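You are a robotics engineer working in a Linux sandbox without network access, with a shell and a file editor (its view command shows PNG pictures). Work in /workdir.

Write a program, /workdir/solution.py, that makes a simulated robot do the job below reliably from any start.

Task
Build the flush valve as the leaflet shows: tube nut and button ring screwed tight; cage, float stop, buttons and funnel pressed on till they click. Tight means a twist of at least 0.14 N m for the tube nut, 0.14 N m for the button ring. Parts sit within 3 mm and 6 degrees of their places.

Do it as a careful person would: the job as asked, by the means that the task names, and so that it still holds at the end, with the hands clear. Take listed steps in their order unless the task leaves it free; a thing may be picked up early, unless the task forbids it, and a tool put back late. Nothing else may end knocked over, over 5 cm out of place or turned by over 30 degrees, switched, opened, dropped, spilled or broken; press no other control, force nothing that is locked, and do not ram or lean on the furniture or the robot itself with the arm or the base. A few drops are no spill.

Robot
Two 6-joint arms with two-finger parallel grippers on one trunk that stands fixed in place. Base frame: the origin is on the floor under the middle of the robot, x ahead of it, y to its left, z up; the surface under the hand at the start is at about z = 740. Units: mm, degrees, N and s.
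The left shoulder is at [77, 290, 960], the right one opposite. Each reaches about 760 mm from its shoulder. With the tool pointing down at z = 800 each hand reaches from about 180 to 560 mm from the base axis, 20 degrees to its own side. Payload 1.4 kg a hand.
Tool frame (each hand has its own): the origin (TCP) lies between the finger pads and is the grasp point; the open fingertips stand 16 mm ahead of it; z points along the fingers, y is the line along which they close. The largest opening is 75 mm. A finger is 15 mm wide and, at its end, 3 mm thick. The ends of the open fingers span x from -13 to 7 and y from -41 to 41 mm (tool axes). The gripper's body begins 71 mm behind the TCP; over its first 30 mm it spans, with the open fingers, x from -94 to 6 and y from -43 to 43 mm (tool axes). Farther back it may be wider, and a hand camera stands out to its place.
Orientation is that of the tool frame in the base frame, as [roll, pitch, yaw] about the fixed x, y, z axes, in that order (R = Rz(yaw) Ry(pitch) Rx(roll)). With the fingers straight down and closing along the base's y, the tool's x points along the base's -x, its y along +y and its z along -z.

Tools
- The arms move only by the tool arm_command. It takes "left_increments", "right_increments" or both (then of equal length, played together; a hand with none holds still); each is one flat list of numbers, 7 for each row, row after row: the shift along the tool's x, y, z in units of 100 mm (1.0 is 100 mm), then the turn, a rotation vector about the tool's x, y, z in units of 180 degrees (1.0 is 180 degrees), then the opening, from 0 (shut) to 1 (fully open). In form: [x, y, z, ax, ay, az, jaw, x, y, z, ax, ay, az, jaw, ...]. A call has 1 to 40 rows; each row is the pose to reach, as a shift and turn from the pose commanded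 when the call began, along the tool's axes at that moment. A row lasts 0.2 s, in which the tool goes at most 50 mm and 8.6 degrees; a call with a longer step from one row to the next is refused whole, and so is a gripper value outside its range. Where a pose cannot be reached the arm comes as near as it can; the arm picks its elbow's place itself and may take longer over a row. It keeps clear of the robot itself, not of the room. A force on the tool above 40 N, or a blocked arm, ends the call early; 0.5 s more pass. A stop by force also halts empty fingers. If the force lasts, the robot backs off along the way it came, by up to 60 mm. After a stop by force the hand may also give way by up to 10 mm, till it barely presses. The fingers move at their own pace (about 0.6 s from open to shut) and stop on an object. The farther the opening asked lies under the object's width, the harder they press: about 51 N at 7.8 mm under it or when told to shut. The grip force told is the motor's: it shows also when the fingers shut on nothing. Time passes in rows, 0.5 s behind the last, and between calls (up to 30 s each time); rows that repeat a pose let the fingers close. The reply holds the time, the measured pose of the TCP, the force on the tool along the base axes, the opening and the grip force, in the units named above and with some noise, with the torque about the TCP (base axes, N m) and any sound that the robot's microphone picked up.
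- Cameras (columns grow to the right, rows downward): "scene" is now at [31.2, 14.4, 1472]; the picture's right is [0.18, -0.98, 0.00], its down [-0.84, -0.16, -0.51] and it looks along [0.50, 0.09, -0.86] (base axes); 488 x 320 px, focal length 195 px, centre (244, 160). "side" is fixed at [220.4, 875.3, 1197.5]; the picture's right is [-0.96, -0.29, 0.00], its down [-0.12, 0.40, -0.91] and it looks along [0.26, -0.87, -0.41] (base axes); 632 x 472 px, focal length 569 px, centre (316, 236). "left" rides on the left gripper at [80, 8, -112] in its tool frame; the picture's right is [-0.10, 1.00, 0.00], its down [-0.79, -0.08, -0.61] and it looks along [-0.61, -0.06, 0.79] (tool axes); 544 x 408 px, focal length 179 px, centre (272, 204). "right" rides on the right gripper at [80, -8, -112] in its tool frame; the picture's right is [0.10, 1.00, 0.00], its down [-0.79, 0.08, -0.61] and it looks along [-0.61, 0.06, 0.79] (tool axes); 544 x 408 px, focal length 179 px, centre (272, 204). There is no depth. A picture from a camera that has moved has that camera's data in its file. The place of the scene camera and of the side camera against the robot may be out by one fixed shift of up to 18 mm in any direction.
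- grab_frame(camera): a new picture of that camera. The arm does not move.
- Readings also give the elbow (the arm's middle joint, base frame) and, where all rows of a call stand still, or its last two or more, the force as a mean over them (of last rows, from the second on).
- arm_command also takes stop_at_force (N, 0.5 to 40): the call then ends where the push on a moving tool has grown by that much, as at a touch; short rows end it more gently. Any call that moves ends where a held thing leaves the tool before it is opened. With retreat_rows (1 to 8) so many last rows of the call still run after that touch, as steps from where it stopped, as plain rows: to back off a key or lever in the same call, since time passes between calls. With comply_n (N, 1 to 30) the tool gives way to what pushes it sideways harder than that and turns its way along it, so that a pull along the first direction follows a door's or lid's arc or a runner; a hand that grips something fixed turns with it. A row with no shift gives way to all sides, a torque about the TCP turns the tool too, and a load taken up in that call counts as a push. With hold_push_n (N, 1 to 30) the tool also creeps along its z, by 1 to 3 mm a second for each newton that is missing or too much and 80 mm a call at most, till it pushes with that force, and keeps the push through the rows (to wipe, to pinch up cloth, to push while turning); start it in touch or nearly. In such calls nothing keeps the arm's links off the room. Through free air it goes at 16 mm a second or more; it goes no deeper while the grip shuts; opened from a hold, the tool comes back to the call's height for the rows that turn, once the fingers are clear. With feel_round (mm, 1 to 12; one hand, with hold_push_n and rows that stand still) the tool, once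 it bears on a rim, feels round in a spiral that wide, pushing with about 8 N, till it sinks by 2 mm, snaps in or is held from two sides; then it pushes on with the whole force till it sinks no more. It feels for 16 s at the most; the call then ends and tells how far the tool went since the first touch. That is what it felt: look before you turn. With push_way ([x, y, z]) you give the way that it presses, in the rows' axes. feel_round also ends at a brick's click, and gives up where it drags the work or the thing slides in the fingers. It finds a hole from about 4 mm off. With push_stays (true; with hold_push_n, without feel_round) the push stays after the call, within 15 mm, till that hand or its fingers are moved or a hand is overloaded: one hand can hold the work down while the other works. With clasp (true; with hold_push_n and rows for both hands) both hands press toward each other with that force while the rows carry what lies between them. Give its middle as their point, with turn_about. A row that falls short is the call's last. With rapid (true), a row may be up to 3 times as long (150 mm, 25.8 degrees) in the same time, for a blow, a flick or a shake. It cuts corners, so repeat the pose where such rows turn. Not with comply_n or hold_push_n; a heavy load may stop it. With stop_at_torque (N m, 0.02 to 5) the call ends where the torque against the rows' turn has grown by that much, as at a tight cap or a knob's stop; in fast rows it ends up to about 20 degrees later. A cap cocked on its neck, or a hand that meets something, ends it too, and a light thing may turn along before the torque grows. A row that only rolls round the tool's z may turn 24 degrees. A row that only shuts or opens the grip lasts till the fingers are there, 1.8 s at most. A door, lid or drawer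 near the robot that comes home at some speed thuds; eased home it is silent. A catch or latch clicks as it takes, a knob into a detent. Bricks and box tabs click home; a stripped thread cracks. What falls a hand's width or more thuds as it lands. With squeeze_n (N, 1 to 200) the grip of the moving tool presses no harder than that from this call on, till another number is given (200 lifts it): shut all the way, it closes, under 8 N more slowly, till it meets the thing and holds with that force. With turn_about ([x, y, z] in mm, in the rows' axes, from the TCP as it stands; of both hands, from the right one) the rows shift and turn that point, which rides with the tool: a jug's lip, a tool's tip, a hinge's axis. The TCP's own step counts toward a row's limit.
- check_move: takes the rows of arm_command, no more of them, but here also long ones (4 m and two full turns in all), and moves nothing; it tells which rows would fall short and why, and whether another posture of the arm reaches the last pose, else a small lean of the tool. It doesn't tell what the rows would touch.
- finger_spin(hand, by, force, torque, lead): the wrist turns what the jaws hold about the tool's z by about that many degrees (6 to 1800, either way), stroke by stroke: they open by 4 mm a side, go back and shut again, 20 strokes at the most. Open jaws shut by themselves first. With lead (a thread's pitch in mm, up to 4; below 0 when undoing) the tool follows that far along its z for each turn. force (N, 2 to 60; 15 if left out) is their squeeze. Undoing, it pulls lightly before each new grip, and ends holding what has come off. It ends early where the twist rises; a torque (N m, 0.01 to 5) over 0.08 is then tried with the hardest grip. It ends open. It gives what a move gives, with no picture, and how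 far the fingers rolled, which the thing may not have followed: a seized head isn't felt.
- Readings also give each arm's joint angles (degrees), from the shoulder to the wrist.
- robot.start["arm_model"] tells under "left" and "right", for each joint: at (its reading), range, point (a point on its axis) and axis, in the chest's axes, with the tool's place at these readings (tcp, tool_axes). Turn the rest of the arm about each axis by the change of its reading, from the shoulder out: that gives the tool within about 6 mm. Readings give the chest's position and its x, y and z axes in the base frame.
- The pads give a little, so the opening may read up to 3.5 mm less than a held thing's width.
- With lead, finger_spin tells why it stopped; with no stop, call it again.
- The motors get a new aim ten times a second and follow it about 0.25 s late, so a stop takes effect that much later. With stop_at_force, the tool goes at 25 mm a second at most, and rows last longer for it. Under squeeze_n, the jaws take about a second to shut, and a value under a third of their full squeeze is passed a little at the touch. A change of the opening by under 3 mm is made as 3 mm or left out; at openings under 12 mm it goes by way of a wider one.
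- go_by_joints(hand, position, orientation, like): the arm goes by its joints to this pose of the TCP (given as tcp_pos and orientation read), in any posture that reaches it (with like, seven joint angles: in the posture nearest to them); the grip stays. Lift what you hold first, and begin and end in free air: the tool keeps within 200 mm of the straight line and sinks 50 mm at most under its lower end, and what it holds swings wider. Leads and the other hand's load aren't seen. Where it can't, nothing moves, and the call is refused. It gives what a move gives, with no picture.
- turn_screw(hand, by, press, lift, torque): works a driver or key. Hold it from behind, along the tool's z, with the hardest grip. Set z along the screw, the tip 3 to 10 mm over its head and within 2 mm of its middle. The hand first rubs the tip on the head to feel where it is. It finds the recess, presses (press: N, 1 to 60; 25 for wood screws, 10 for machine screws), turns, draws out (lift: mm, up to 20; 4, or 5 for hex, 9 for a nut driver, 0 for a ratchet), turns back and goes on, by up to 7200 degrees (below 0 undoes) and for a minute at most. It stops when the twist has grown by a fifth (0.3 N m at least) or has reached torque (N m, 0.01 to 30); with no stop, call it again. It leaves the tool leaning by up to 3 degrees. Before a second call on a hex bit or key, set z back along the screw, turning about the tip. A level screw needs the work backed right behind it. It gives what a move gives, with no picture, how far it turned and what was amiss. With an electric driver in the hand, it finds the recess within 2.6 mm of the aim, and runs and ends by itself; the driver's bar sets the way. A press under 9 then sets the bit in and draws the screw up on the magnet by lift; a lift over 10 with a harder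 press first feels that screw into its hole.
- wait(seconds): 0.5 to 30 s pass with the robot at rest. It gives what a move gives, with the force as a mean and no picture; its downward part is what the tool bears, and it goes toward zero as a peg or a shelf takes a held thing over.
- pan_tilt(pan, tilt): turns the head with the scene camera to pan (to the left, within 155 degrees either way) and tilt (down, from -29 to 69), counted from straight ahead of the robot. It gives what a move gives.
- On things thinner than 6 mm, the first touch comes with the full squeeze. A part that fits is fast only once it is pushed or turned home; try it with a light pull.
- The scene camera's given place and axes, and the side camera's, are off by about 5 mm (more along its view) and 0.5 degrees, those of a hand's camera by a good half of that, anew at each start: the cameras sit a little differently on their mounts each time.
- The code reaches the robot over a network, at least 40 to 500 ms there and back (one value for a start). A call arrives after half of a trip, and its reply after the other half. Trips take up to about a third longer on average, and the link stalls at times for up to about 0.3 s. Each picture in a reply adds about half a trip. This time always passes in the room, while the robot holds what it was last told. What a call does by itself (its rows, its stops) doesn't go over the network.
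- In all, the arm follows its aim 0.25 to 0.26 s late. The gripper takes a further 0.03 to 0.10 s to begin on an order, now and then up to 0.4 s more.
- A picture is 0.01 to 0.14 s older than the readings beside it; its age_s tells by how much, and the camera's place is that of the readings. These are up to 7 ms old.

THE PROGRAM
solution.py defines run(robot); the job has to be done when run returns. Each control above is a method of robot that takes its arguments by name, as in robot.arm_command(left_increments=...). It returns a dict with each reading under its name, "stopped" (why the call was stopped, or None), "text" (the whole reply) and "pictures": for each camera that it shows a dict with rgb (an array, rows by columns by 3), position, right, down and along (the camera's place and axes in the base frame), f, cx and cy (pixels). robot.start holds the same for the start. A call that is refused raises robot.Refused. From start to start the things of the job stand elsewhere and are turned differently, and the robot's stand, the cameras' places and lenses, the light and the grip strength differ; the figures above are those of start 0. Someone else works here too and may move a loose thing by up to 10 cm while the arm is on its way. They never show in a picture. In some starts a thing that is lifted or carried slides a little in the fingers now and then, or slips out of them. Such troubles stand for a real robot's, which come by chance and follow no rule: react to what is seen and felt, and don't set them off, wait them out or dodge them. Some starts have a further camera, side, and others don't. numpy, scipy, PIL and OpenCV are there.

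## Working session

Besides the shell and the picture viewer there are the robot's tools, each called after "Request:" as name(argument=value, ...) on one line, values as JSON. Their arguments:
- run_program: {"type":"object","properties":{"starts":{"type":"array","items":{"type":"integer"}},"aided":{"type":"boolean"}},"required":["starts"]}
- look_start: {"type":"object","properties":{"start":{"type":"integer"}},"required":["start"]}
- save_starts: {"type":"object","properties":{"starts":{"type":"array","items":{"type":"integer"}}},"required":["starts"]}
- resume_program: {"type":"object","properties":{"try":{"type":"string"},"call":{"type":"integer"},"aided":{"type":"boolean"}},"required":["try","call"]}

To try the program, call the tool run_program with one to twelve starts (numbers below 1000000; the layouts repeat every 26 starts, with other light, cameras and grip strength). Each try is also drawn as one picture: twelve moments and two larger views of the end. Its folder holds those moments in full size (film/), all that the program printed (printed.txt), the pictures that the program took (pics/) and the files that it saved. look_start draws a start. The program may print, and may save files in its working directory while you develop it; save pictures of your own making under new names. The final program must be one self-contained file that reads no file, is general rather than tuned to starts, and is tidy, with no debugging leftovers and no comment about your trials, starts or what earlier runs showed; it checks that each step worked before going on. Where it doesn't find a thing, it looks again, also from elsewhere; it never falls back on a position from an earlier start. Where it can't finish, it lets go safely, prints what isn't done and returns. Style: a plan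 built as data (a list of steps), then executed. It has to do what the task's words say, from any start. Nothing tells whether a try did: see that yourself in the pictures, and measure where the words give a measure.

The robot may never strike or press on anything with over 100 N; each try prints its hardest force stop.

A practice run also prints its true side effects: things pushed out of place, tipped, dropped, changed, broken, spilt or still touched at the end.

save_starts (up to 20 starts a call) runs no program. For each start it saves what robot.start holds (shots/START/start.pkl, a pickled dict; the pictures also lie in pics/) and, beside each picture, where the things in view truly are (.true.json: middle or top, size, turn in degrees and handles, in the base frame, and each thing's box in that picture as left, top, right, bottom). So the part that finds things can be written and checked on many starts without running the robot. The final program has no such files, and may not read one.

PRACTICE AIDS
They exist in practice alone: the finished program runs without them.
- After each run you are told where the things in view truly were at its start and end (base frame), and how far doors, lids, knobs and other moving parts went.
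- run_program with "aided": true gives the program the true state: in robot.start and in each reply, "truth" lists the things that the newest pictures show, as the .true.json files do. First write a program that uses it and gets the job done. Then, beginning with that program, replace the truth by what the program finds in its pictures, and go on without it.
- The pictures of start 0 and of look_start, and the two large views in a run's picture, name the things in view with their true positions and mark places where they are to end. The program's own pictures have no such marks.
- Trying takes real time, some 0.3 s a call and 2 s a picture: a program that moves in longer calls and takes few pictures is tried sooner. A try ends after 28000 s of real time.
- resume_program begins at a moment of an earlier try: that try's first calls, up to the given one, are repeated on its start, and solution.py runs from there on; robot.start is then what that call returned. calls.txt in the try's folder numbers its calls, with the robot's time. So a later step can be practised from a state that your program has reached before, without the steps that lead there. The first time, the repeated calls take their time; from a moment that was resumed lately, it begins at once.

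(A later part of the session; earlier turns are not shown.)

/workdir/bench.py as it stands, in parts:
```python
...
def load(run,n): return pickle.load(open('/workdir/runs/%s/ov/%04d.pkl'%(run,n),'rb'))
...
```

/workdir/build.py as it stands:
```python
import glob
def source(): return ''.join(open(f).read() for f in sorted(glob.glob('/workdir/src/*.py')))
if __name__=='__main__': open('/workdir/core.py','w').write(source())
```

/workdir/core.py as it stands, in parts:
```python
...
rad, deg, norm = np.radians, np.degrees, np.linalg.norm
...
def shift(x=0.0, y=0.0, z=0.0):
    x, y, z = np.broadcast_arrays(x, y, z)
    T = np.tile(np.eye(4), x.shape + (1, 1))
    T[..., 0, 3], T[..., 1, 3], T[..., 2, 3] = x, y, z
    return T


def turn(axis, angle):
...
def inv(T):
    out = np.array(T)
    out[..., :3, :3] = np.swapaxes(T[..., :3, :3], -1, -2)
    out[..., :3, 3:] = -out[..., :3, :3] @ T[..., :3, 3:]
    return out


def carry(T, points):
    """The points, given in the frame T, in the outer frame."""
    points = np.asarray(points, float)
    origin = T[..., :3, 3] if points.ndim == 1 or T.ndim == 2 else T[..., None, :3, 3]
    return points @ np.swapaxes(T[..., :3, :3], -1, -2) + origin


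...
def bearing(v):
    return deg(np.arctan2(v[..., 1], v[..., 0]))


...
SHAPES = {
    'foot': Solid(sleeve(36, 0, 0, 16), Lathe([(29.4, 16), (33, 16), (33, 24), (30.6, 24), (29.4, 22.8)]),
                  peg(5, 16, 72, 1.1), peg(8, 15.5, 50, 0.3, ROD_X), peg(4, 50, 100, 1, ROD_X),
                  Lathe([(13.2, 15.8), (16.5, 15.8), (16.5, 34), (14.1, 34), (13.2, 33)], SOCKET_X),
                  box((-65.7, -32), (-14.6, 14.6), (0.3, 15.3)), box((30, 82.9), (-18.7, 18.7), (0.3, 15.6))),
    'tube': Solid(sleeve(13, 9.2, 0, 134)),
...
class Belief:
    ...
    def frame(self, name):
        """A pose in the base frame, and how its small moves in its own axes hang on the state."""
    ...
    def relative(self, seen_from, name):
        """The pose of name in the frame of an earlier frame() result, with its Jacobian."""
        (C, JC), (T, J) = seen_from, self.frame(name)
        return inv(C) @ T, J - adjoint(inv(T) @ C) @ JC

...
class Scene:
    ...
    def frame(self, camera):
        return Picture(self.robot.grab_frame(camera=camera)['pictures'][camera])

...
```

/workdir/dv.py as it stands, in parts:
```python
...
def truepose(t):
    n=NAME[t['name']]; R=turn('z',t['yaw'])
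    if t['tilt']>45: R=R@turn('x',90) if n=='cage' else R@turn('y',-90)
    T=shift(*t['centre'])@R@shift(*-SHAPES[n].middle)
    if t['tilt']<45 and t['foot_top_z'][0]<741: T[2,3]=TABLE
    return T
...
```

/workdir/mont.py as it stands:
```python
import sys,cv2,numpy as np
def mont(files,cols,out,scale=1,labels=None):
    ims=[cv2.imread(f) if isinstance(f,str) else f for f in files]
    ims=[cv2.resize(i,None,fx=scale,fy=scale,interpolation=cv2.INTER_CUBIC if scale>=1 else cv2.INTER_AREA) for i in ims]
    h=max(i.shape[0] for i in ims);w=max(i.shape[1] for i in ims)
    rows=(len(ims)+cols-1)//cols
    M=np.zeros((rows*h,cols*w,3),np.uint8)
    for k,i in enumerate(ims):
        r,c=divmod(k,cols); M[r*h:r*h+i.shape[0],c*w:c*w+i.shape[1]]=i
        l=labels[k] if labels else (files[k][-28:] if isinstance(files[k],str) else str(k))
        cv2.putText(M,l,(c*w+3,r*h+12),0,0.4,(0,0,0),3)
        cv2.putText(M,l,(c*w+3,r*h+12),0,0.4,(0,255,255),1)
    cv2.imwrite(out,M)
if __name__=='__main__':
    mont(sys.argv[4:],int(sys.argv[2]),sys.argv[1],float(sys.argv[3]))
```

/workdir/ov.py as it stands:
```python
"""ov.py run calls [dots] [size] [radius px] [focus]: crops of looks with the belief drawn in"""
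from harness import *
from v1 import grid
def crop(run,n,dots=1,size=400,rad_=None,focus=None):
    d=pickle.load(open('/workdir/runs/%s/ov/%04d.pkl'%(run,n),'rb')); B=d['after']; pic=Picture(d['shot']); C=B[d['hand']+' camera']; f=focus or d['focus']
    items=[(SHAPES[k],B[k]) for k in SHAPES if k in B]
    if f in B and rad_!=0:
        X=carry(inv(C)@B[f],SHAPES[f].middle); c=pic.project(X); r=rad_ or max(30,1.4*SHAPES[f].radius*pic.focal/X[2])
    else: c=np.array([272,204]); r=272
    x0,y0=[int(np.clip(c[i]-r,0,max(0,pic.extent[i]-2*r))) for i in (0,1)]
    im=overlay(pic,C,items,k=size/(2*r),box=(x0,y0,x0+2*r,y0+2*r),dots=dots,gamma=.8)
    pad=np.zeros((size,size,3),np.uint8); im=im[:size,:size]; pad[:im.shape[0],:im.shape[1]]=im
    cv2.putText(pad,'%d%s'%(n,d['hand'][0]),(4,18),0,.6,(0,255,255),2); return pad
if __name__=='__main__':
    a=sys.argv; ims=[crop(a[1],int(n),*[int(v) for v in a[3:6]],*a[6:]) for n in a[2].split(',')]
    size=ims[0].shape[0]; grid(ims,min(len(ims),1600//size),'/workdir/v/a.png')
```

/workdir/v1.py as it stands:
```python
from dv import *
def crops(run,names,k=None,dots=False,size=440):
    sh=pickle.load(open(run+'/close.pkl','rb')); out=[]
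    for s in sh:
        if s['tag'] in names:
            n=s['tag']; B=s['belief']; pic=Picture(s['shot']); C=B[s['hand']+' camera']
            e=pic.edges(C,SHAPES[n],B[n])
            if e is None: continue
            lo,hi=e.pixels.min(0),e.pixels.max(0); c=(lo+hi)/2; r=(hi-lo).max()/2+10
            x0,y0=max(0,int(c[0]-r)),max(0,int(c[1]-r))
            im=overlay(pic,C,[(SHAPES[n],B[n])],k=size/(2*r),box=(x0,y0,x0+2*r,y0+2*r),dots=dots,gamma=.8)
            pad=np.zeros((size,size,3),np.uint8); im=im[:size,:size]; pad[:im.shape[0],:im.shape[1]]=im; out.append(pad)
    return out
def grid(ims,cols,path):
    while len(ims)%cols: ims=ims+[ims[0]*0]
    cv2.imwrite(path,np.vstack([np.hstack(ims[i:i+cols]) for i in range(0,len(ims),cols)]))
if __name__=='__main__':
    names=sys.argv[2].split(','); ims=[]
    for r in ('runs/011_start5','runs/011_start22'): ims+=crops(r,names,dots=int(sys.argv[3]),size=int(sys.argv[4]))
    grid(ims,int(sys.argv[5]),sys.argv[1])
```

View /workdir/v/b.png

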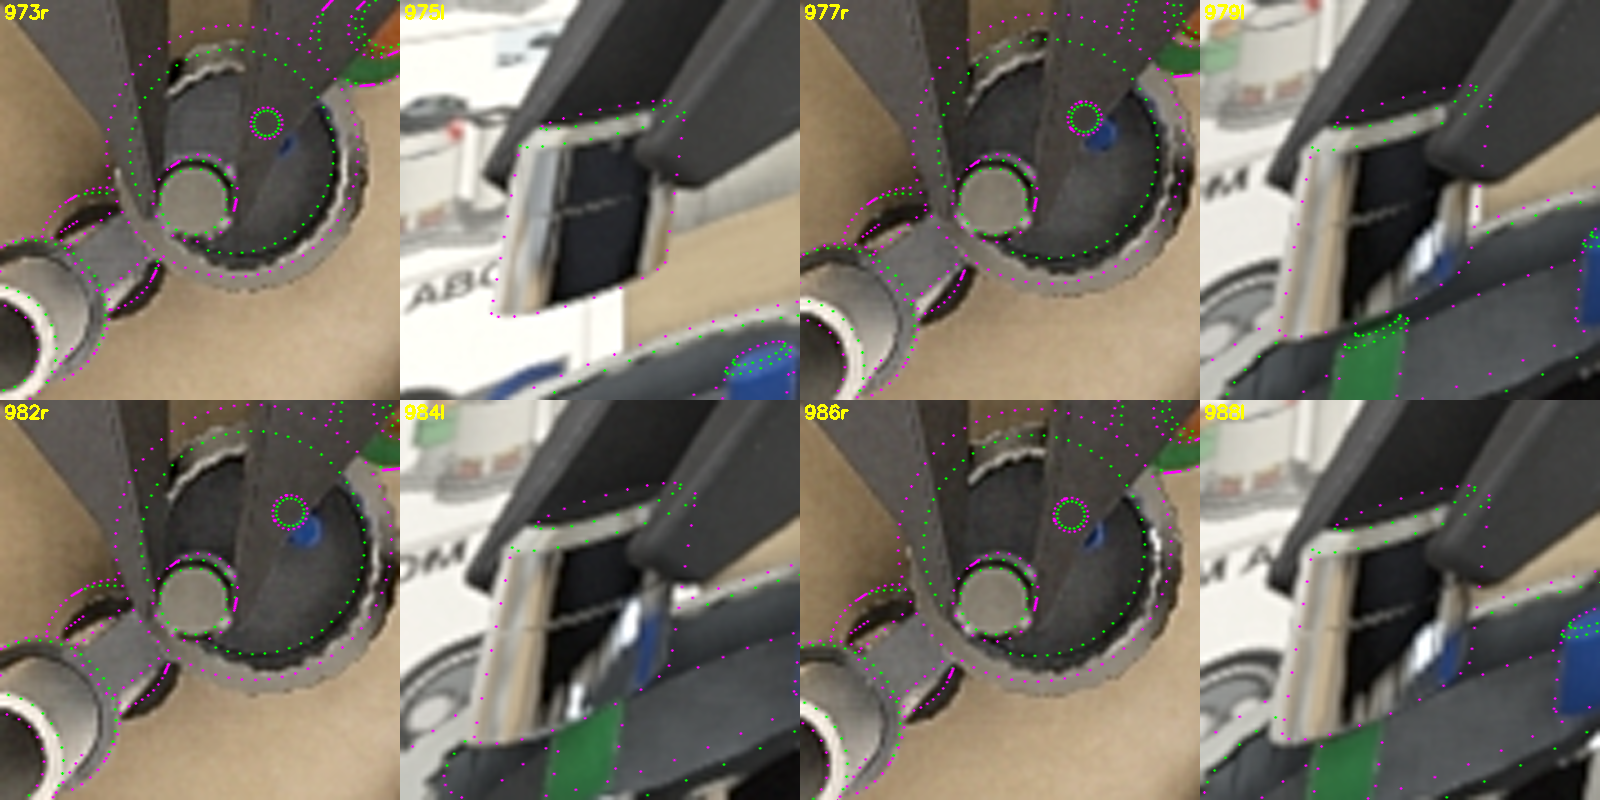

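View /workdir/v/a.png

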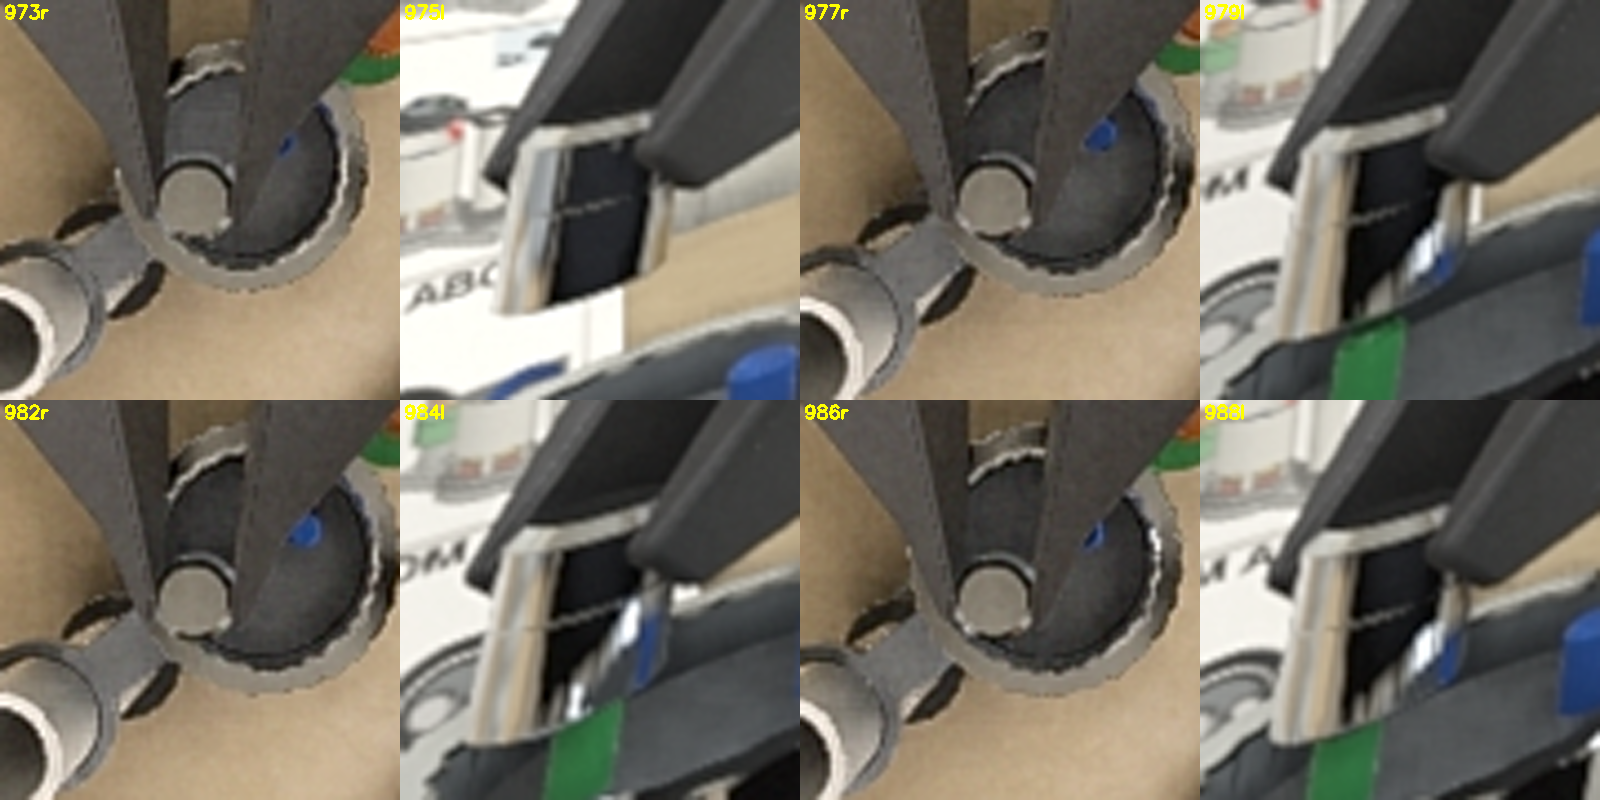

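```bash
cd /workdir && cat harness.py | head -120; cat lg2.sh; cat rp2.py
```

```text
"""dev harness: logging, overlays, checkpoints"""
from dv import *
import traceback,functools,tab
KNOWN=tuple([h+'_'+k+':' for h in SIDE for k in 'tcp_pos,orientation,contact_force,mean force,ft_torque,opening,gripper_force,joint angles,elbow'.split(',')]+['time_s','chest ','head pan','stops so far'])
INJECT={}; VICTIMS=set()
class Logged:
    def __init__(s,robot,n=0): s.r=robot; s.n=n; s.start=robot.start; s.Refused=robot.Refused; s.t=0; s.truth={}; s.last=robot.start
    def __getattr__(s,k):
        if k.startswith('__') or k=='r': raise AttributeError(k)
        f=getattr(s.r,k)
        def g(**a):
            hit=False
            if k=='arm_command' and INJECT.get('hand') and len(a.get(INJECT['hand']+'_increments',[]))>=7*INJECT['rows']:
                key=INJECT.pop('hand')+'_increments'; R=np.reshape(a[key],(-1,7)); R=R[:max(3,int(round(INJECT['at']*len(R))))]; R[-2:,6]=min(1,(INJECT['width']+14)/75); a[key]=R.ravel().tolist(); hit=True
            s.n+=1; r=f(**a)
            if hit: r=dict(r); r['stopped']='INJECTED: the held thing left the tool'
            pass; s.t=r.get('time_s',s.t); s.last=r
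            if r.get('truth'): s.truth={NAME.get(t['name'],t['name']):t for t in r['truth']}
            extra=[l for l in r['text'].split('\n') if l.strip() and not l.startswith(KNOWN) and 'joints allow' not in l and l!=r['stopped']]
            if k!='grab_frame':
                h='left' if 'left_increments' in a or a.get('hand')=='left' else 'right'
                o={x:y for x,y in a.items() if 'incr' not in x}
                P('    #%d %s %s rows %d'%(s.n,k[:3],h[0],len(a.get(h+'_increments',[]))//7),o or '',ns(r.get(h+'_tcp_pos'),1),'F',ns(r.get(h+'_mean force') or r.get(h+'_contact_force'),0),'M',ns(r.get(h+'_ft_torque'),2),'jaw',r.get(h+'_opening'),ns([r.get(h+'_gripper_force')],1),r['stopped'] or '',' | '.join(extra)[:250])
            return r
        return g
LOG=[None,None]
def ns(v,d): return ' '.join('%.*f'%(d,x) for x in v)
def P(*a):
    if LOG[0] is None: LOG[0]=open('log.txt','w')
    print('%6.1f'%(LOG[1].t if LOG[1] else 0),*a,file=LOG[0],flush=True)
def short(v):
    if isinstance(v,np.ndarray) and v.shape==(4,4): return 'T(%.0f,%.0f,%.0f;yaw %.0f tilt %.0f)'%(*v[:3,3],bearing(v[:2,0]),tilt(v))
    if isinstance(v,np.ndarray) and v.ndim==1 and len(v)>3: return '[%.0f..%.0f]'%(v[0],v[-1])
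    if isinstance(v,Fit): return v.part
    if isinstance(v,Grasp): return 'G(h%g l%g)'%(v.height,v.lean)
    if isinstance(v,(tuple,list)): return '('+','.join(short(x) for x in v)[:150]+')'
    if callable(v) or isinstance(v,dict): return '.'
    if isinstance(v,float): return '%.2f'%v
    return str(v)
def traced(cls,names):
    for n in names:
        if not hasattr(cls,n): continue
        def mk(n,f):
            @functools.wraps(f)
            def g(self,*a,**k):
                t=time.process_time(); P('>',n,*map(short,a)); r=f(self,*a,**k)
                if r is not None or time.process_time()-t>3: P('<',n,short(r),'cpu %.1f'%(time.process_time()-t))
                return r
            return g
        setattr(cls,n,mk(n,getattr(cls,n)))
TOP=[c for c in vars(core).values() if isinstance(c,type) and issubclass(c,Scene)][-1]
RNG=np.random.default_rng(abs(hash(os.getcwd()))%999)
class Dev(TOP):
    focus=None
    def study(self,picture,hand,*doubts):
        t=time.process_time(); before=self.belief.copy(); R=super().study(picture,hand,*doubts); B=self.belief; n=self.robot.n
        os.makedirs('ov',exist_ok=True)
        P('  look',hand[0],'#%d'%n,' '.join('%s%s:%d'%(k[:2],k[-2:],100*q) for k,(e,q) in R.items()),'cpu %.1f'%(time.process_time()-t))
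        f=doubts[0][0] if doubts else None
        f=self.focus.part if self.focus and (f=='foot' or f is None) else f
        if f in B:
            extra=''
            if self.focus and self.focus.part==f and norm(self.offset(self.focus)[:2,3])<15:
                O=self.offset(self.focus); extra='seat off %s tilt %s'%(O[:3,3].round(2),deg(O[:2,2]).round(1))
            if B.parent[f] in SIDE: extra+=' in hand %s'%B.local[f][:3,3].round(1)
            P('      ',f,short(B[f]),'moved',(B[f]-before[f])[:3,3].round(1) if f in before else '',extra,'| foot',short(B['foot']) if 'foot' in B else '')
        pickle.dump(dict(shot=dict(f=picture.focal,cx=picture.centre[0]+.5,cy=picture.centre[1]+.5,rgb=picture.rgb.astype(np.uint8),right=picture.stated[:3,0],down=picture.stated[:3,1],along=picture.stated[:3,2],position=picture.stated[:3,3]),
            hand=hand,focus=f,before=small(before),after=small(B,0),doubts=doubts,openings={h:self.arms.opening(h) for h in SIDE},truth=self.robot.truth,rating={k:q for k,(e,q) in R.items()}),open('ov/%04d.pkl'%n,'wb'))
        return R
    def route(self,hand,goal):
        t=time.process_time(); r=super().route(hand,goal)
        if r is None: P('NOROUTE',hand,'start',why(self,hand,self.arms.joints(hand)),'goal',goal.round(),why(self,hand,goal))
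        elif time.process_time()-t>2: P('slow route %.1f'%(time.process_time()-t),len(r))
        return r
    def carry_to(self,hand,T):
        name,g=self.held[hand]
        if name in VICTIMS:
            VICTIMS.discard(name); INJECT.update(hand=hand,rows=6,at=RNG.uniform(.15,.95),width=g.width); builtins.print('%.0f drop'%self.robot.t,name,'%.2f'%INJECT['at'])
        super().carry_to(hand,T); INJECT.pop('hand',None)
    def search(self,*a):
        u=self.unsure(); super().search(*a)
        for n in u:
            t=self.robot.truth.get(n)
            P('FOUND',n,short(self.belief[n]) if n in self.belief else None,'trust %.1f'%self.trust[n],'TRUE',t and (t['centre'],t.get('tilt')))
    def save(self,tag):
        d={k:v for k,v in vars(self).items() if k not in('robot','arms')}; a={k:v for k,v in vars(self.arms).items() if k!='robot'}; a['reply']={k:v for k,v in a['reply'].items() if k!='pictures'}
        pickle.dump((d,a,self.robot.n),open('ck_%s.pkl'%tag.replace(' ','_'),'wb')); P('== checkpoint',tag,'call',self.robot.n)
def small(B,cov=1):
    B=B.copy(); B.cov=B.cov if cov else None; return B
traced(Dev,'tumble look_on_base relocate hover mount twist hollowness check_ends free_hands attempt prepare lose lower put_aside fetch next_move pick put_down move travel watch bring_on press leave screw stroke choose_site close_on park survey search seize hold_foot regrip clear_away recover'.split())
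def begin(robot,ck=None):
    if ck:
        d,a,n=pickle.load(open(ck,'rb')); R=Logged(robot,n); LOG[1]=R; S=Dev.__new__(Dev); vars(S).update(d); S.robot=R; S.arms=Arms.__new__(Arms); vars(S.arms).update(a); S.arms.robot=R; return S
    R=Logged(robot); LOG[1]=R; return Dev(R)
def number(): return int(os.getcwd().split('start')[-1])
def quick_start(S,start):
    B=S.belief
    for n,t in tab.truth(start).items():
        if n in NAME: B.put(NAME[n],None,truepose(t),spread([1,1,.1],[.1,.1,1]) if t['tilt']<45 else spread([1,1,.5],[2,2,2]))
    for h in SIDE: P('cal',S.calibrate(h,Picture(S.robot.start['pictures'][h])))
    for h in SIDE: S.travel(h,PARK[h])
    S.robot.pan_tilt(pan=0,tilt=58)
    S.table,S.leaflet,sc=find_furniture(S.frame('scene')); S.furnish()
    for n in SHAPES: S.trust[n]=SURE+.9
    for h in SIDE:
        s=SIDE[h]
        for x,y,z,hd,ln in [(300,280,940,-10,0),(400,60,940,-10,25)]:
            S.travel(h,shift(x,y*s,z)@down(hd*s,ln)); pic=S.shoot(h); P('cal',S.calibrate(h,pic),B.local[h+' camera'][:3,3]); S.study(pic,h)
        S.park(h)
def why(S,hand,q):
    """gap per solid/obstacle"""
    q=np.atleast_2d(q); names=['tips','body','cam']+[n for n in S.parts() if S.root(n)==hand]+['upper','fore','wrist']
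    obs=list(zip(['wall','leaflet']+[n for n in S.parts() if not S.root(n)],S.standing()))+[('trunk',(TRUNK,np.eye(4)))]+[('other%d'%k,o) for k,o in enumerate(S.other_arm(hand))]
    out=[]
    for n,(s,T) in zip(names,S.arm_solids(hand,q)):
        for m,o in obs:
            if m=='trunk' and n in('upper','fore','wrist'): continue
            g=clearance(s,T,[o]).min()
            if g<19: out.append('%s-%s %.0f'%(n,m,g))
        if headroom(s,T).min()<19: out.append('%s-table %.0f'%(n,headroom(s,T).min()))
#!/bin/bash
# lg2.sh run t0 t1 [keep-regex for ratings] : compact log by sim time
awk -v a=$2 -v b=$3 '$1>=a && $1<=b' runs/$1/log.txt | python3 -c "
import sys,re
keep=re.compile('${4:-foot}')
out=[]
for l in sys.stdin:
    l=re.sub(r' +',' ',l.strip()); t,_,l=l.partition(' ')
    if re.match(r'[<>] (fetch|next_move [a-z ]+\(\(|travel|close_on|bring_on|hover|pick|free_hands|search|attempt|mount .*\(|leave|watch .*T)',l): continue
    if l.startswith('look'):
        w=l.split(); out.append('  L'+w[1]+w[2]+' '+' '.join(x for x in w[3:-2] if keep.match(x))); continue
    if ' moved ' in l:
        l=re.sub(r'\| foot.*|^.* moved|in hand.*','',l); out[-1]+=' mv'+re.sub(r'(\.\d)\d+',r'\1',l).replace('[ ','[').replace(' ]',']').replace('seat ',''); continue
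    l=re.sub(r' arm | rows ',' ',l); l=re.sub(r' cpu.*|(left|right) hand out of reach.*',lambda m:' OOR' if 'reach' in m[0] else '',l); l=re.sub(r'M \S+ \S+ (\S+)',r'M\1',l); l=re.sub(r'stopped in row (\d+).*',r'STOP\1',l).replace('squeeze_n','sq').replace(\"'\",'')
    out.append(l[:130])
print('\n'.join(out))
"
"""replay one look: prior sigma and best shifts per part"""
from harness import *
np.set_printoptions(precision=1,suppress=True,linewidth=200)
def load(run,n):
    d=pickle.load(open('/workdir/runs/%s/ov/%04d.pkl'%(run,n),'rb')); return d,Picture(d['shot'])
def scene(d):
    S=Scene.__new__(Scene); S.belief=d['before'].copy(); S.held={}
    class A:
        def opening(s,h): return d['openings'][h]
        def joints(s,h): return S.belief.joints[h]
    S.arms=A(); return S
if __name__=='__main__':
  for n in sys.argv[2].split(','):
    d,pic=load(sys.argv[1],int(n)); S=scene(d); B=S.belief; cam=d['hand']+' camera'; eye=B.frame(cam)
    print('==',n,d['hand'],'q',B.joints[d['hand']],'after',{k:round(v,2) for k,v in d['rating'].items()})
    for name in S.parts():
        scr=[(SHAPES[k],B[k]) for k in S.parts() if k!=name]+S.other_arm(d['hand'])[:3]+[(s,B[d['hand']]) for s in gripper(d['hand'],round(d['openings'][d['hand']]))[:2]]
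        e=pic.edges(B[cam],SHAPES[name],B[name],scr)
        if e and e.size>5:
            M,J=B.relative(eye,name); H=pic.gain(M,np.tile(e.points.mean(0),(2,1)),np.eye(2))@J
            print('  %-12s dist %3.0f sigma px'%(name,M[2,3]),np.sqrt(np.diag(H@B.cov@H.T)),[(round(float(s),2),o.tolist()) for s,o in peaks(pic.scores(e,COLOUR[name],20),2)])
```

```bash
cd /workdir && grep -n "mount small button" runs/032_start89/log.txt | head -3; awk '/> bring_on right small button/{f=1} f' runs/032_start89/log.txt | grep -E "look|moved" | head -24 | cut -c1-200; python3 rp2.py 032_start89 973,977,982; python3 ov.py 032_start89 973,975,977,979 1 800 0
```

```text
1641:1246.0 > mount small button
1309.6   look r #973 tube:79 nuut:25 siat:100 flop:77 coer:54 bung:53 smon:69 cpu 0.7
1309.6        small button T(326,57,894;yaw 125 tilt 1) moved [ 0.2 -1.1 -1.1] seat off [-2.98  1.91 23.22] tilt [0.2 0.4] in hand [-6.1 -0.  23.4] | foot T(325,48,740;yaw 79 tilt 0)
1309.6   look l #975 flop:88 coer:0 bung:67 laon:79 smon:89 fuel:64 cpu 0.2
1309.6        small button T(326,57,895;yaw 125 tilt 1) moved [-0.1  0.   1.7] seat off [-2.97  1.8  24.92] tilt [0.1 0.3] in hand [-5.2  0.  22.2] | foot T(325,48,740;yaw 79 tilt 0)
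1312.1   look r #977 tube:73 nuut:24 siat:100 flop:87 coer:56 bung:53 laon:19 smon:74 cpu 0.5
1312.1        small button T(328,60,883;yaw 124 tilt 1) moved [-1.1  0.2  0.1] seat off [ 0.41 -0.06 12.73] tilt [-0.1 -0.1] in hand [-5.3  0.  22.2] | foot T(325,48,740;yaw 79 tilt 0)
1312.1   look l #979 flop:86 coer:67 bung:57 laon:77 smon:95 fuel:65 cpu 0.2
1312.1        small button T(328,60,883;yaw 124 tilt 1) moved [-0.3 -0.  -0.5] seat off [ 0.27 -0.   12.27] tilt [ 0.1 -0.1] in hand [-5.5 -0.1 22.4] | foot T(325,49,740;yaw 79 tilt 0)
1315.2   look r #982 tube:77 nuut:27 siat:98 flop:88 coer:50 bung:44 laon:57 smon:90 cpu 0.3
1315.2        small button T(327,61,880;yaw 124 tilt 1) moved [-0.3 -0.1  0.2] seat off [1.78 0.49 9.93] tilt [-0.7 -0. ] in hand [-5.6 -0.1 22.3] | foot T(324,48,740;yaw 79 tilt 0)
1315.2   look l #984 flop:84 coer:63 bung:51 laon:94 smon:93 fuel:65 cpu 0.2
1315.2        small button T(327,61,880;yaw 124 tilt 1) moved [0.  0.  0.1] seat off [ 1.62  0.54 10.06] tilt [-0.6  0. ] in hand [-5.6 -0.1 22.3] | foot T(324,48,740;yaw 79 tilt 0)
1317.0   look r #986 tube:76 nuut:24 siat:100 flop:79 coer:60 bung:52 smon:75 cpu 0.3
1317.0        small button T(325,58,882;yaw 124 tilt 1) moved [-0.2  0.4 -0.1] seat off [-1.56  2.29 11.21] tilt [ 0.4 -0.4] in hand [-5.5 -0.1 22.1] | foot T(324,48,740;yaw 79 tilt 0)
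1317.0   look l #988 flop:86 coer:60 bung:54 laon:77 smon:87 fuel:65 cpu 0.2
1317.0        small button T(325,59,881;yaw 124 tilt 1) moved [-0.1  0.1 -0.3] seat off [-1.53  2.33 10.91] tilt [ 0.4 -0.4] in hand [-5.6 -0.1 22.2] | foot T(324,48,740;yaw 79 tilt 0)
1318.7   look r #990 tube:76 nuut:13 siat:99 flop:80 coer:52 bung:51 laon:0 smon:73 cpu 0.3
1318.7        small button T(327,59,883;yaw 124 tilt 1) moved [-0.3  0.1 -0. ] seat off [-0.6   0.6  12.23] tilt [0.1 0. ] in hand [-5.5 -0.1 22.2] | foot T(324,48,740;yaw 79 tilt 0)
1318.7   look l #992 flop:86 coer:68 bung:55 laon:78 smon:91 fuel:64 cpu 0.2
1318.7        small button T(327,59,882;yaw 124 tilt 1) moved [-0.1  0.1 -0.1] seat off [-0.61  0.63 12.17] tilt [-0. -0.] in hand [-5.5 -0.1 22.2] | foot T(324,49,740;yaw 79 tilt 0)
1320.4   look r #994 tube:79 nuut:21 siat:99 flop:84 coer:52 bung:55 laon:25 smon:70 cpu 0.4
1320.4        small button T(327,60,883;yaw 124 tilt 1) moved [-0.1  0.   0. ] seat off [-0.03  0.19 12.73] tilt [-0.1  0.1] in hand [-5.5 -0.1 22.2] | foot T(324,49,740;yaw 79 tilt 0)
1320.4   look l #996 flop:86 coer:64 bung:60 laon:79 smon:96 fuel:64 cpu 0.2
1320.4        small button T(327,60,883;yaw 124 tilt 1) moved [-0.1  0.   0.1] seat off [-0.1  0.2 12.8] tilt [-0.1  0.1] in hand [-5.5 -0.1 22.2] | foot T(324,49,740;yaw 79 tilt 0)
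== 973 right q [33.  39.7 81.3 60.8 48.1 85.6] after {'tube': np.float64(0.79), 'nut': np.float64(0.25), 'side float': np.float64(1.0), 'float stop': np.float64(0.78), 'cover': np.float64(0.54), 'button ring': np.float64(0.54), 'small button': np.float64(0.69)}
  tube         dist 303 sigma px [2.  1.7] [(1.45, [2, 0]), (0.28, [-15, 17])]
  nut          dist 295 sigma px [1.6 1.2] [(1.22, [-1, -3]), (1.0, [16, -13])]
  side float   dist 261 sigma px [1.5 1.1] [(1.41, [0, -1]), (0.51, [0, 15])]
  float stop   dist 223 sigma px [1.5 1.2] [(1.27, [0, -2]), (0.81, [-1, -6])]
  cover        dist 207 sigma px [1.8 1.5] [(0.75, [3, -2]), (0.64, [3, -6])]
  button ring  dist 193 sigma px [1.6 1.5] [(0.88, [-2, -3]), (0.58, [-1, 2])]
  small button dist 161 sigma px [0.3 0.7] [(0.69, [-1, -1]), (0.4, [17, -17])]
== 977 right q [32.9 40.7 82.7 57.5 47.7 87.3] after {'tube': np.float64(0.74), 'nut': np.float64(0.24), 'side float': np.float64(1.0), 'float stop': np.float64(0.87), 'cover': np.float64(0.57), 'button ring': np.float64(0.53), 'large button': np.float64(0.2), 'small button': np.float64(0.74)}
  tube         dist 290 sigma px [1.1 1. ] [(1.47, [1, 2]), (0.29, [-6, 13])]
  nut          dist 281 sigma px [0.9 0.7] [(1.21, [-2, -1]), (0.84, [16, -12])]
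  side float   dist 248 sigma px [0.8 0.6] [(1.5, [1, 1]), (0.51, [-2, 9])]
  float stop   dist 209 sigma px [0.8 0.7] [(1.11, [1, 1]), (0.75, [0, -4])]
  cover        dist 193 sigma px [1.  0.8] [(0.75, [2, 1]), (0.65, [2, -3])]
  button ring  dist 179 sigma px [0.9 0.8] [(0.73, [-2, -1]), (0.47, [-1, 5])]
  large button dist 287 sigma px [1.1 0.9] [(1.12, [2, 1]), (0.67, [14, 8])]
  small button dist 159 sigma px [0.2 0.2] [(0.73, [-1, -1]), (0.38, [16, -17])]
== 982 right q [32.9 40.8 83.6 56.  47.2 86.8] after {'tube': np.float64(0.78), 'nut': np.float64(0.27), 'side float': np.float64(0.99), 'float stop': np.float64(0.89), 'cover': np.float64(0.51), 'button ring': np.float64(0.45), 'large button': np.float64(0.57), 'small button': np.float64(0.9)}
  tube         dist 288 sigma px [1.3 1.3] [(1.46, [0, 1]), (0.38, [-8, 6])]
  nut          dist 279 sigma px [0.9 0.8] [(1.14, [-2, -2]), (0.83, [16, -13])]
  side float   dist 244 sigma px [0.9 0.9] [(1.38, [0, 1]), (0.53, [3, 16])]
  float stop   dist 205 sigma px [1. 1.] [(1.22, [0, 0]), (0.75, [0, -6])]
  cover        dist 190 sigma px [1.1 1.1] [(0.79, [1, -1]), (0.61, [12, -12])]
  button ring  dist 176 sigma px [1.1 1. ] [(0.76, [-3, -2]), (0.56, [2, 3])]
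  large button dist 281 sigma px [1.  0.7] [(1.14, [2, 2]), (0.63, [20, 9])]
  small button dist 160 sigma px [0.2 0.4] [(0.72, [-1, -1]), (0.44, [14, -18])]
```

View /workdir/v/a.png

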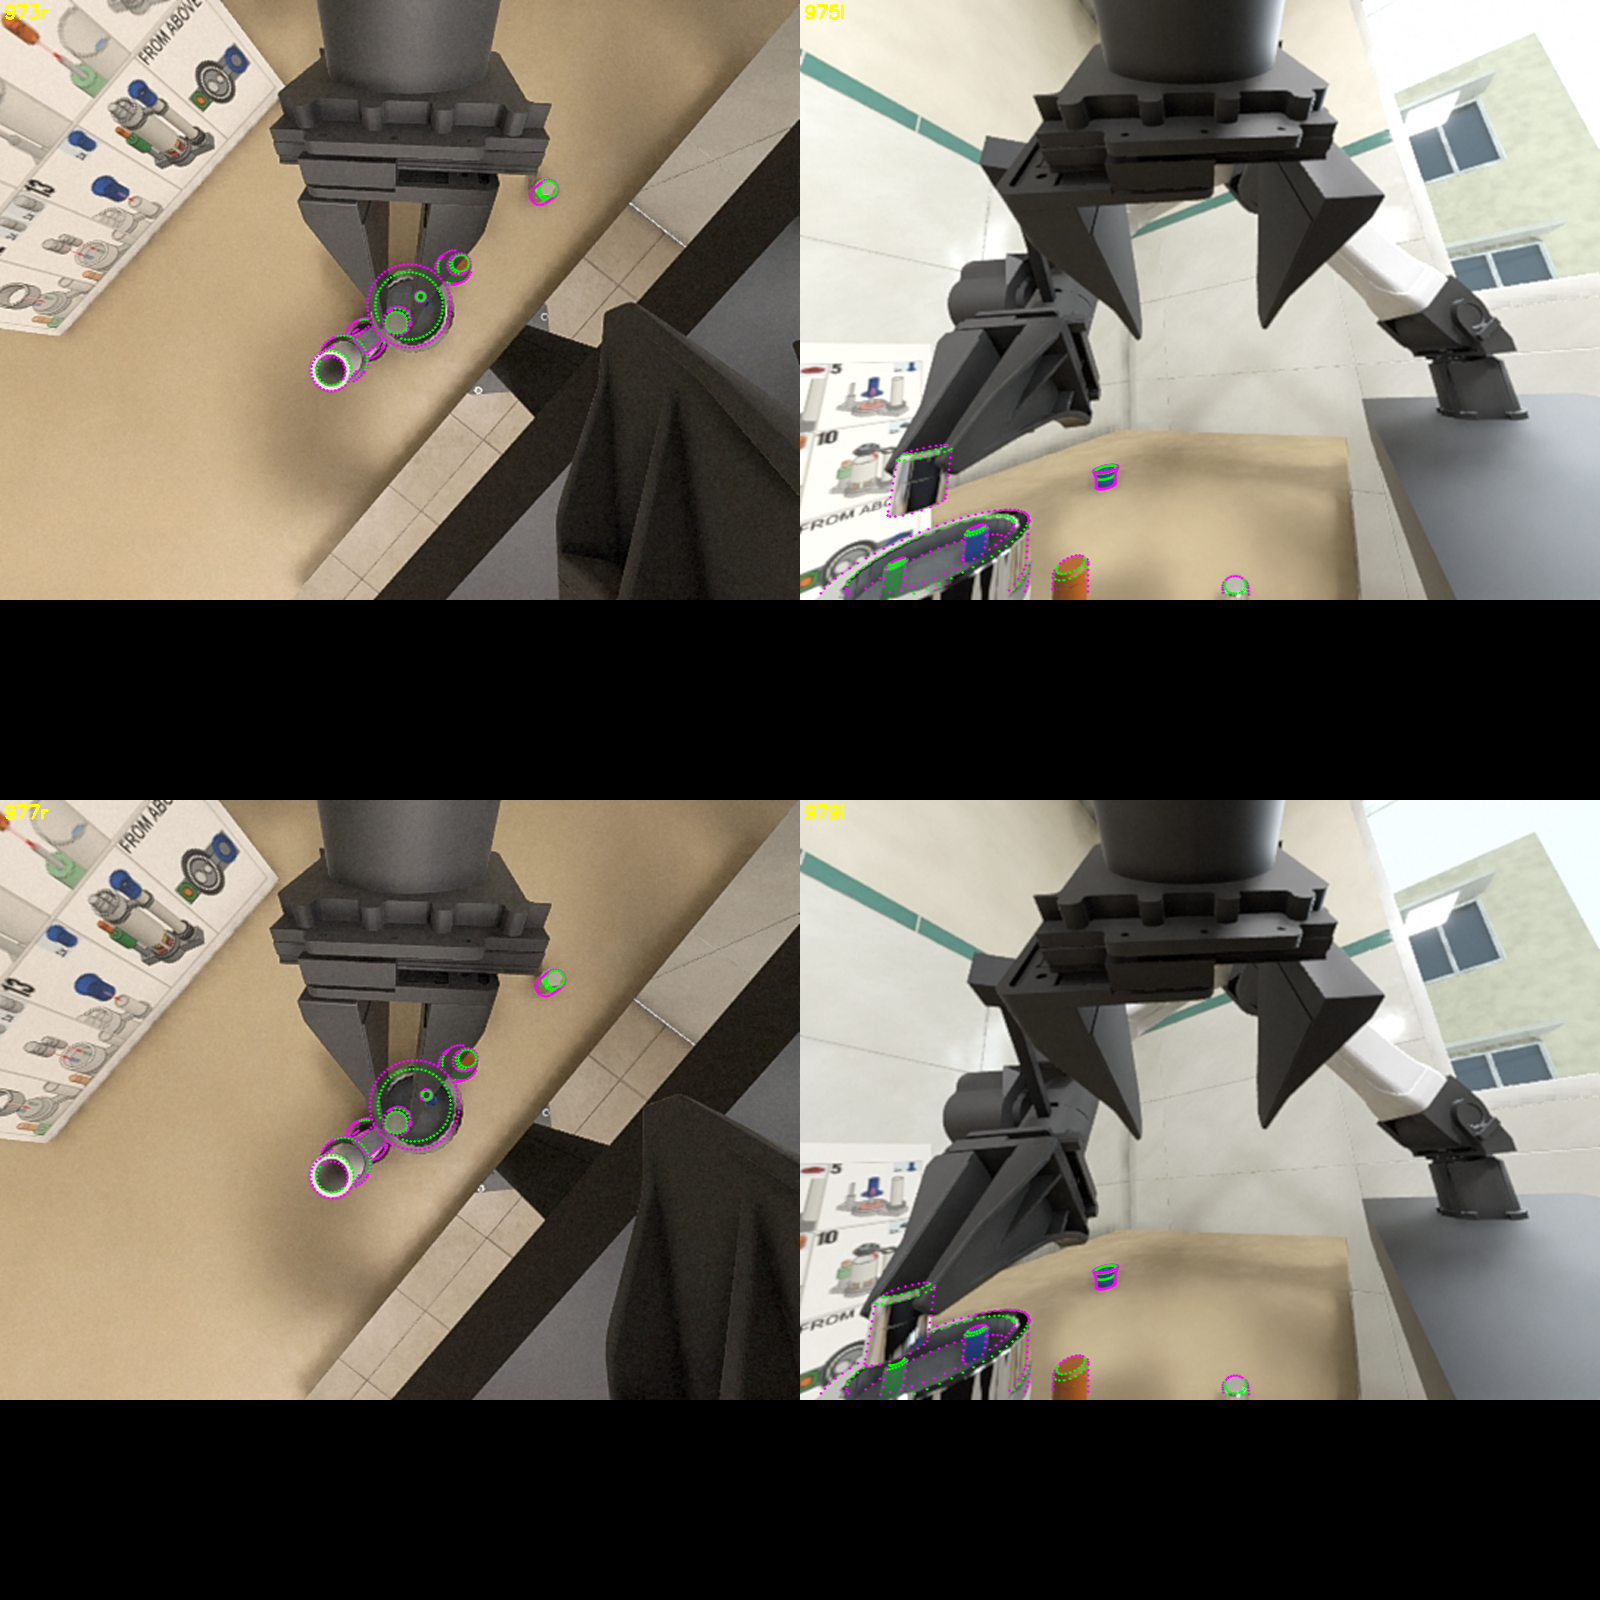

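```bash
cd /workdir && cat > t46.py <<'E'
"""belief distortion of the valve at given looks: per part, believed and true middle in the foot's frame"""
from bench import *
np.set_printoptions(precision=1,suppress=True,linewidth=200)
def dist(run,n,T={}):
    d=load(run,n); B=d['after']; t=d['truth']; out=[]
    return d,B,t
if __name__=='__main__':
  run=sys.argv[1]; last={}
  want=[int(x) for x in sys.argv[2].split(',')]
  for f in sorted(glob.glob('/workdir/runs/%s/ov/*.pkl'%run)):
    n=int(f[-8:-4])
    if n>max(want): break
    if n<min(want)-60 and n not in want: continue
    d=load(run,n); last.update(d['truth'])
    if n in want:
        B=d['after']; Fb=B['foot']; Ft=shift(*(turn('z',last['foot']['yaw'])[:3,0]*2.5))@truepose(last['foot'])
        print('==',n,'foot bel',Fb[:3,3],'%.1f'%bearing(Fb[:2,0]),'true',Ft[:3,3],last['foot']['yaw'],last['foot']['tilt'])
        for k in SHAPES:
            if k!='foot' and k in B and B.parent[k] and k in last:
                L=inv(Fb)@B[k]; J=B.relative(B.frame('foot'),k)[1]; sg=np.sqrt(np.diag(J@B.cov@J.T)) if B.cov is not None else 0
                print('  %-12s bel'%k,carry(L,SHAPES[k].middle),'tilt',deg(L[:2,2]),'true',carry(inv(Ft),last[k]['centre']),last[k]['tilt'])
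E
python3 t46.py 032_start89 973,982; python3 t46.py 030_start68 1235,1247; sed -n 10,22p dv.py
```

```text
== 973 foot bel [324.9  48.4 739.8] 79.2 true [327.   51.  739.8] 81.0 0
== 1235 foot bel [324.9  50.5 740.1] 81.6 true [329.4  50.9 739.8] 84.0 0
NAME={'valve foot':'foot','overflow tube':'tube','tube nut':'nut','valve seal':'seal','valve piston':'piston','ring float':'ring float','valve cage':'cage','side float':'side float','float stop':'float stop','valve cover':'cover','button ring':'button ring','large flush button':'large button','small flush button':'small button','overflow funnel':'funnel'}
def readpose(r,h): return pose(Rotation.from_euler('xyz',r[h+'_orientation'],degrees=True).as_matrix(),r[h+'_tcp_pos'])
def truepose(t):
    n=NAME[t['name']]; R=turn('z',t['yaw'])
    if t['tilt']>45: R=R@turn('x',90) if n=='cage' else R@turn('y',-90)
    T=shift(*t['centre'])@R@shift(*-SHAPES[n].middle)
    if t['tilt']<45 and t['foot_top_z'][0]<741: T[2,3]=TABLE
    return T
def overlay(pic,C,items,k=3,box=None,flip=True,gamma=1,dots=True):
    h,w=pic.rgb.shape[:2]; x0,y0,x1,y1=[int(v) for v in (box if box is not None else (0,0,w,h))]; x0,y0=max(0,x0),max(0,y0)
    im=cv2.resize((255*(pic.rgb[y0:y1,x0:x1,::-1]/255)**gamma).astype(np.uint8),None,fx=k,fy=k,interpolation=cv2.INTER_CUBIC).copy()
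    for i,(s,T) in enumerate(items):
        e=pic.edges(C,s,T,items[:i]+items[i+1:])Traceback (most recent call last):
  File "/workdir/t46.py", line 20, in <module>
    L=inv(Fb)@B[k]; J=B.relative(B.frame('foot'),k)[1]; sg=np.sqrt(np.diag(J@B.cov@J.T)) if B.cov is not None else 0
                                 ~~~~~~~^^^^^^^^
  File "/workdir/core.py", line 812, in frame
    T, J = self.frame(self.parent[name])
           ~~~~~~~~~~^^^^^^^^^^^^^^^^^^^
  File "/workdir/core.py", line 811, in frame
    return np.eye(4), np.zeros((6, len(self.cov)))
                                   ~~~^^^^^^^^^^
TypeError: object of type 'NoneType' has no len()
Traceback (most recent call last):
  File "/workdir/t46.py", line 20, in <module>
    L=inv(Fb)@B[k]; J=B.relative(B.frame('foot'),k)[1]; sg=np.sqrt(np.diag(J@B.cov@J.T)) if B.cov is not None else 0
                                 ~~~~~~~^^^^^^^^
  File "/workdir/core.py", line 812, in frame
    T, J = self.frame(self.parent[name])
           ~~~~~~~~~~^^^^^^^^^^^^^^^^^^^
  File "/workdir/core.py", line 811, in frame
    return np.eye(4), np.zeros((6, len(self.cov)))
                                   ~~~^^^^^^^^^^
TypeError: object of type 'NoneType' has no len()
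```

```bash
cd /workdir && sed -i "s/J=B.relative(B.frame('foot'),k)\[1\]; sg=.*/B0=d['before']; J=B0.relative(B0.frame('foot'),k)[1]; sg=np.sqrt(np.diag(J@B0.cov@J.T))*[1,1,1,57,57,57]/; s/last\[k\]\['tilt'\])$/last[k]['tilt'],'sig',sg[:5])/" t46.py && python3 t46.py 032_start89 982; python3 t46.py 030_start68 1247; python3 t46.py 029_start58 1049
```

```text
== 982 foot bel [324.2  48.2 739.8] 78.8 true [327.   51.  739.8] 81.0 0
  tube         bel [64.  -0.1 83.1] tilt [-0.  0.] true [61.3 -3.4 83.2] 3 sig [0. 0. 0. 0. 0.]
  nut          bel [63.9 -0.1 32. ] tilt [0.1 1.1] true [61.8 -0.3 32.2] 0 sig [0.  0.  0.1 0.1 0.1]
  seal         bel [-0.1 -0.3 23.3] tilt [0.3 0.4] true [-2.9 -0.4 23.2] 0 sig [0.1 0.1 0.1 0.4 0.3]
  piston       bel [ 0.2  0.5 64.3] tilt [ 0.1 -0.2] true [-2.  -0.3 64.2] 0 sig [0.1 0.1 0.  0.1 0.1]
  ring float   bel [ 0.4  1.  49.1] tilt [-0.1  0. ] true [-2.1  0.7 49.2] 0 sig [0.1 0.  0.1 0.1 0.1]
  cage         bel [-0.1  0.1 66.4] tilt [-0.2 -0.1] true [-2.9 -0.4 66.2] 0 sig [0. 0. 0. 0. 0.]
  side float   bel [-49.6   0.1  63.8] tilt [-0.5  1. ] true [-51.6  -0.   64.2] 0 sig [0.1 0.  0.1 0.1 0.1]
  float stop   bel [-50.3   0.4  97.2] tilt [-0.1 -0.3] true [-52.6  -0.2  97.2] 0 sig [0.1 0.1 0.1 0.2 0.1]
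  cover        bel [ 26.3  -0.  124. ] tilt [-0.3 -0.6] true [ 23.7  -2.3 124.2] 0 sig [0.  0.  0.1 0.1 0. ]
  button ring  bel [ -0.2  -0.1 130.1] tilt [-0.5 -1. ] true [ -2.   -0.3 130.2] 0 sig [0.1 0.1 0.1 0.2 0.2]
  small button bel [ 13.4   0.2 150. ] tilt [-1.  -0.6] true [ 10.8  -4.3 149.2] 2 sig [1.  1.  0.9 0.5 1.1]
== 1247 foot bel [325.   50.6 740.1] 81.6 true [329.4  50.9 739.8] 84.0 0
  tube         bel [64.1  0.1 82.7] tilt [ 0.  -0.1] true [60.8 -4.3 84.2] 4 sig [0. 0. 0. 0. 0.]
  nut          bel [63.9 -0.3 31.7] tilt [0.2 0.4] true [60.4 -0.3 32.2] 0 sig [0.  0.  0.  0.1 0.1]
  seal         bel [-0.2 -0.4 23.1] tilt [0.2 0.4] true [-3.8 -1.  23.2] 0 sig [0.1 0.1 0.1 0.3 0.3]
  piston       bel [ 0.4 -0.4 64.1] tilt [-0.  -0.2] true [-2.9 -0.9 64.2] 0 sig [0. 0. 0. 0. 0.]
  ring float   bel [ 0.7 -1.3 48.8] tilt [-0.  0.] true [-2.9 -0.9 49.2] 0 sig [0.1 0.  0.  0.1 0.1]
  cage         bel [ 0.  -0.1 66.3] tilt [-0.2 -0.1] true [-3.   0.1 66.2] 0 sig [0. 0. 0. 0. 0.]
  side float   bel [-50.2  -0.6  63.9] tilt [-0.4 -0.1] true [-53.2  -0.2  64.2] 0 sig [0.  0.  0.  0.1 0.1]
  float stop   bel [-50.2  -0.3  97. ] tilt [-0.3 -1.2] true [-53.2  -0.2  97.2] 0 sig [0.  0.1 0.1 0.2 0.1]
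  cover        bel [ 26.5  -0.1 123.8] tilt [-0.2 -0.4] true [ 23.5  -3.2 124.2] 0 sig [0.  0.  0.  0.1 0. ]
  button ring  bel [  0.2   0.9 129.6] tilt [ 0.7 -0.8] true [ -3.    0.1 130.2] 0 sig [0.1 0.1 0.1 0.1 0.2]
  small button bel [ 14.3   0.4 151.1] tilt [-2.5 -1.6] true [  9.6  -4.7 149.2] 3 sig [0.5 0.3 2.3 0.9 1.3]
== 1049 foot bel [327.2  31.5 739.9] 85.6 true [333.4  31.9 739.8] 84.0 0
  tube         bel [63.8  0.6 82.9] tilt [0.  0.1] true [61.7 -3.2 83.2] 176 sig [0. 0. 0. 0. 0.]
  nut          bel [63.9  0.2 31.8] tilt [ 0.6 -0.1] true [61.3  0.8 32.2] 0 sig [0.  0.  0.  0.1 0.1]
  seal         bel [-0.4 -0.6 23.1] tilt [ 0.2 -1. ] true [-3.   0.1 23.2] 0 sig [0.1 0.1 0.1 0.3 0.2]
  piston       bel [-0.1  0.1 64.2] tilt [-0.2  0. ] true [-3.   0.1 64.2] 0 sig [0. 0. 0. 0. 0.]
  ring float   bel [-0.9 -0.5 49. ] tilt [-0.3  0.3] true [-3.9 -0.1 49.2] 0 sig [0.1 0.1 0.1 0.1 0.1]
  cage         bel [ 0.1  0.1 66.4] tilt [-0. -0.] true [-3.   0.1 66.2] 0 sig [0. 0. 0. 0. 0.]
  side float   bel [-49.5  -0.   64.1] tilt [0.  0.2] true [-52.2  -0.1  64.2] 0 sig [0.  0.  0.1 0.1 0.1]
  float stop   bel [-50.   0.  97.] tilt [-0.1 -0.4] true [-52.2  -0.1  97.2] 0 sig [0.1 0.1 0.1 0.2 0.2]
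  cover        bel [ 26.7   0.3 124. ] tilt [ 0.  -0.1] true [ 24.4  -2.1 124.2] 0 sig [0.  0.  0.  0.1 0. ]
  button ring  bel [  0.3  -0.3 130. ] tilt [-0.1 -0.2] true [ -2.    0.2 130.2] 0 sig [0.1 0.1 0.1 0.1 0.1]
  small button bel [ 14.1   0.2 149. ] tilt [-0.7  0.1] true [ 11.    1.5 148.2] 2 sig [0.4 0.3 0.6 0.5 1. ]
```

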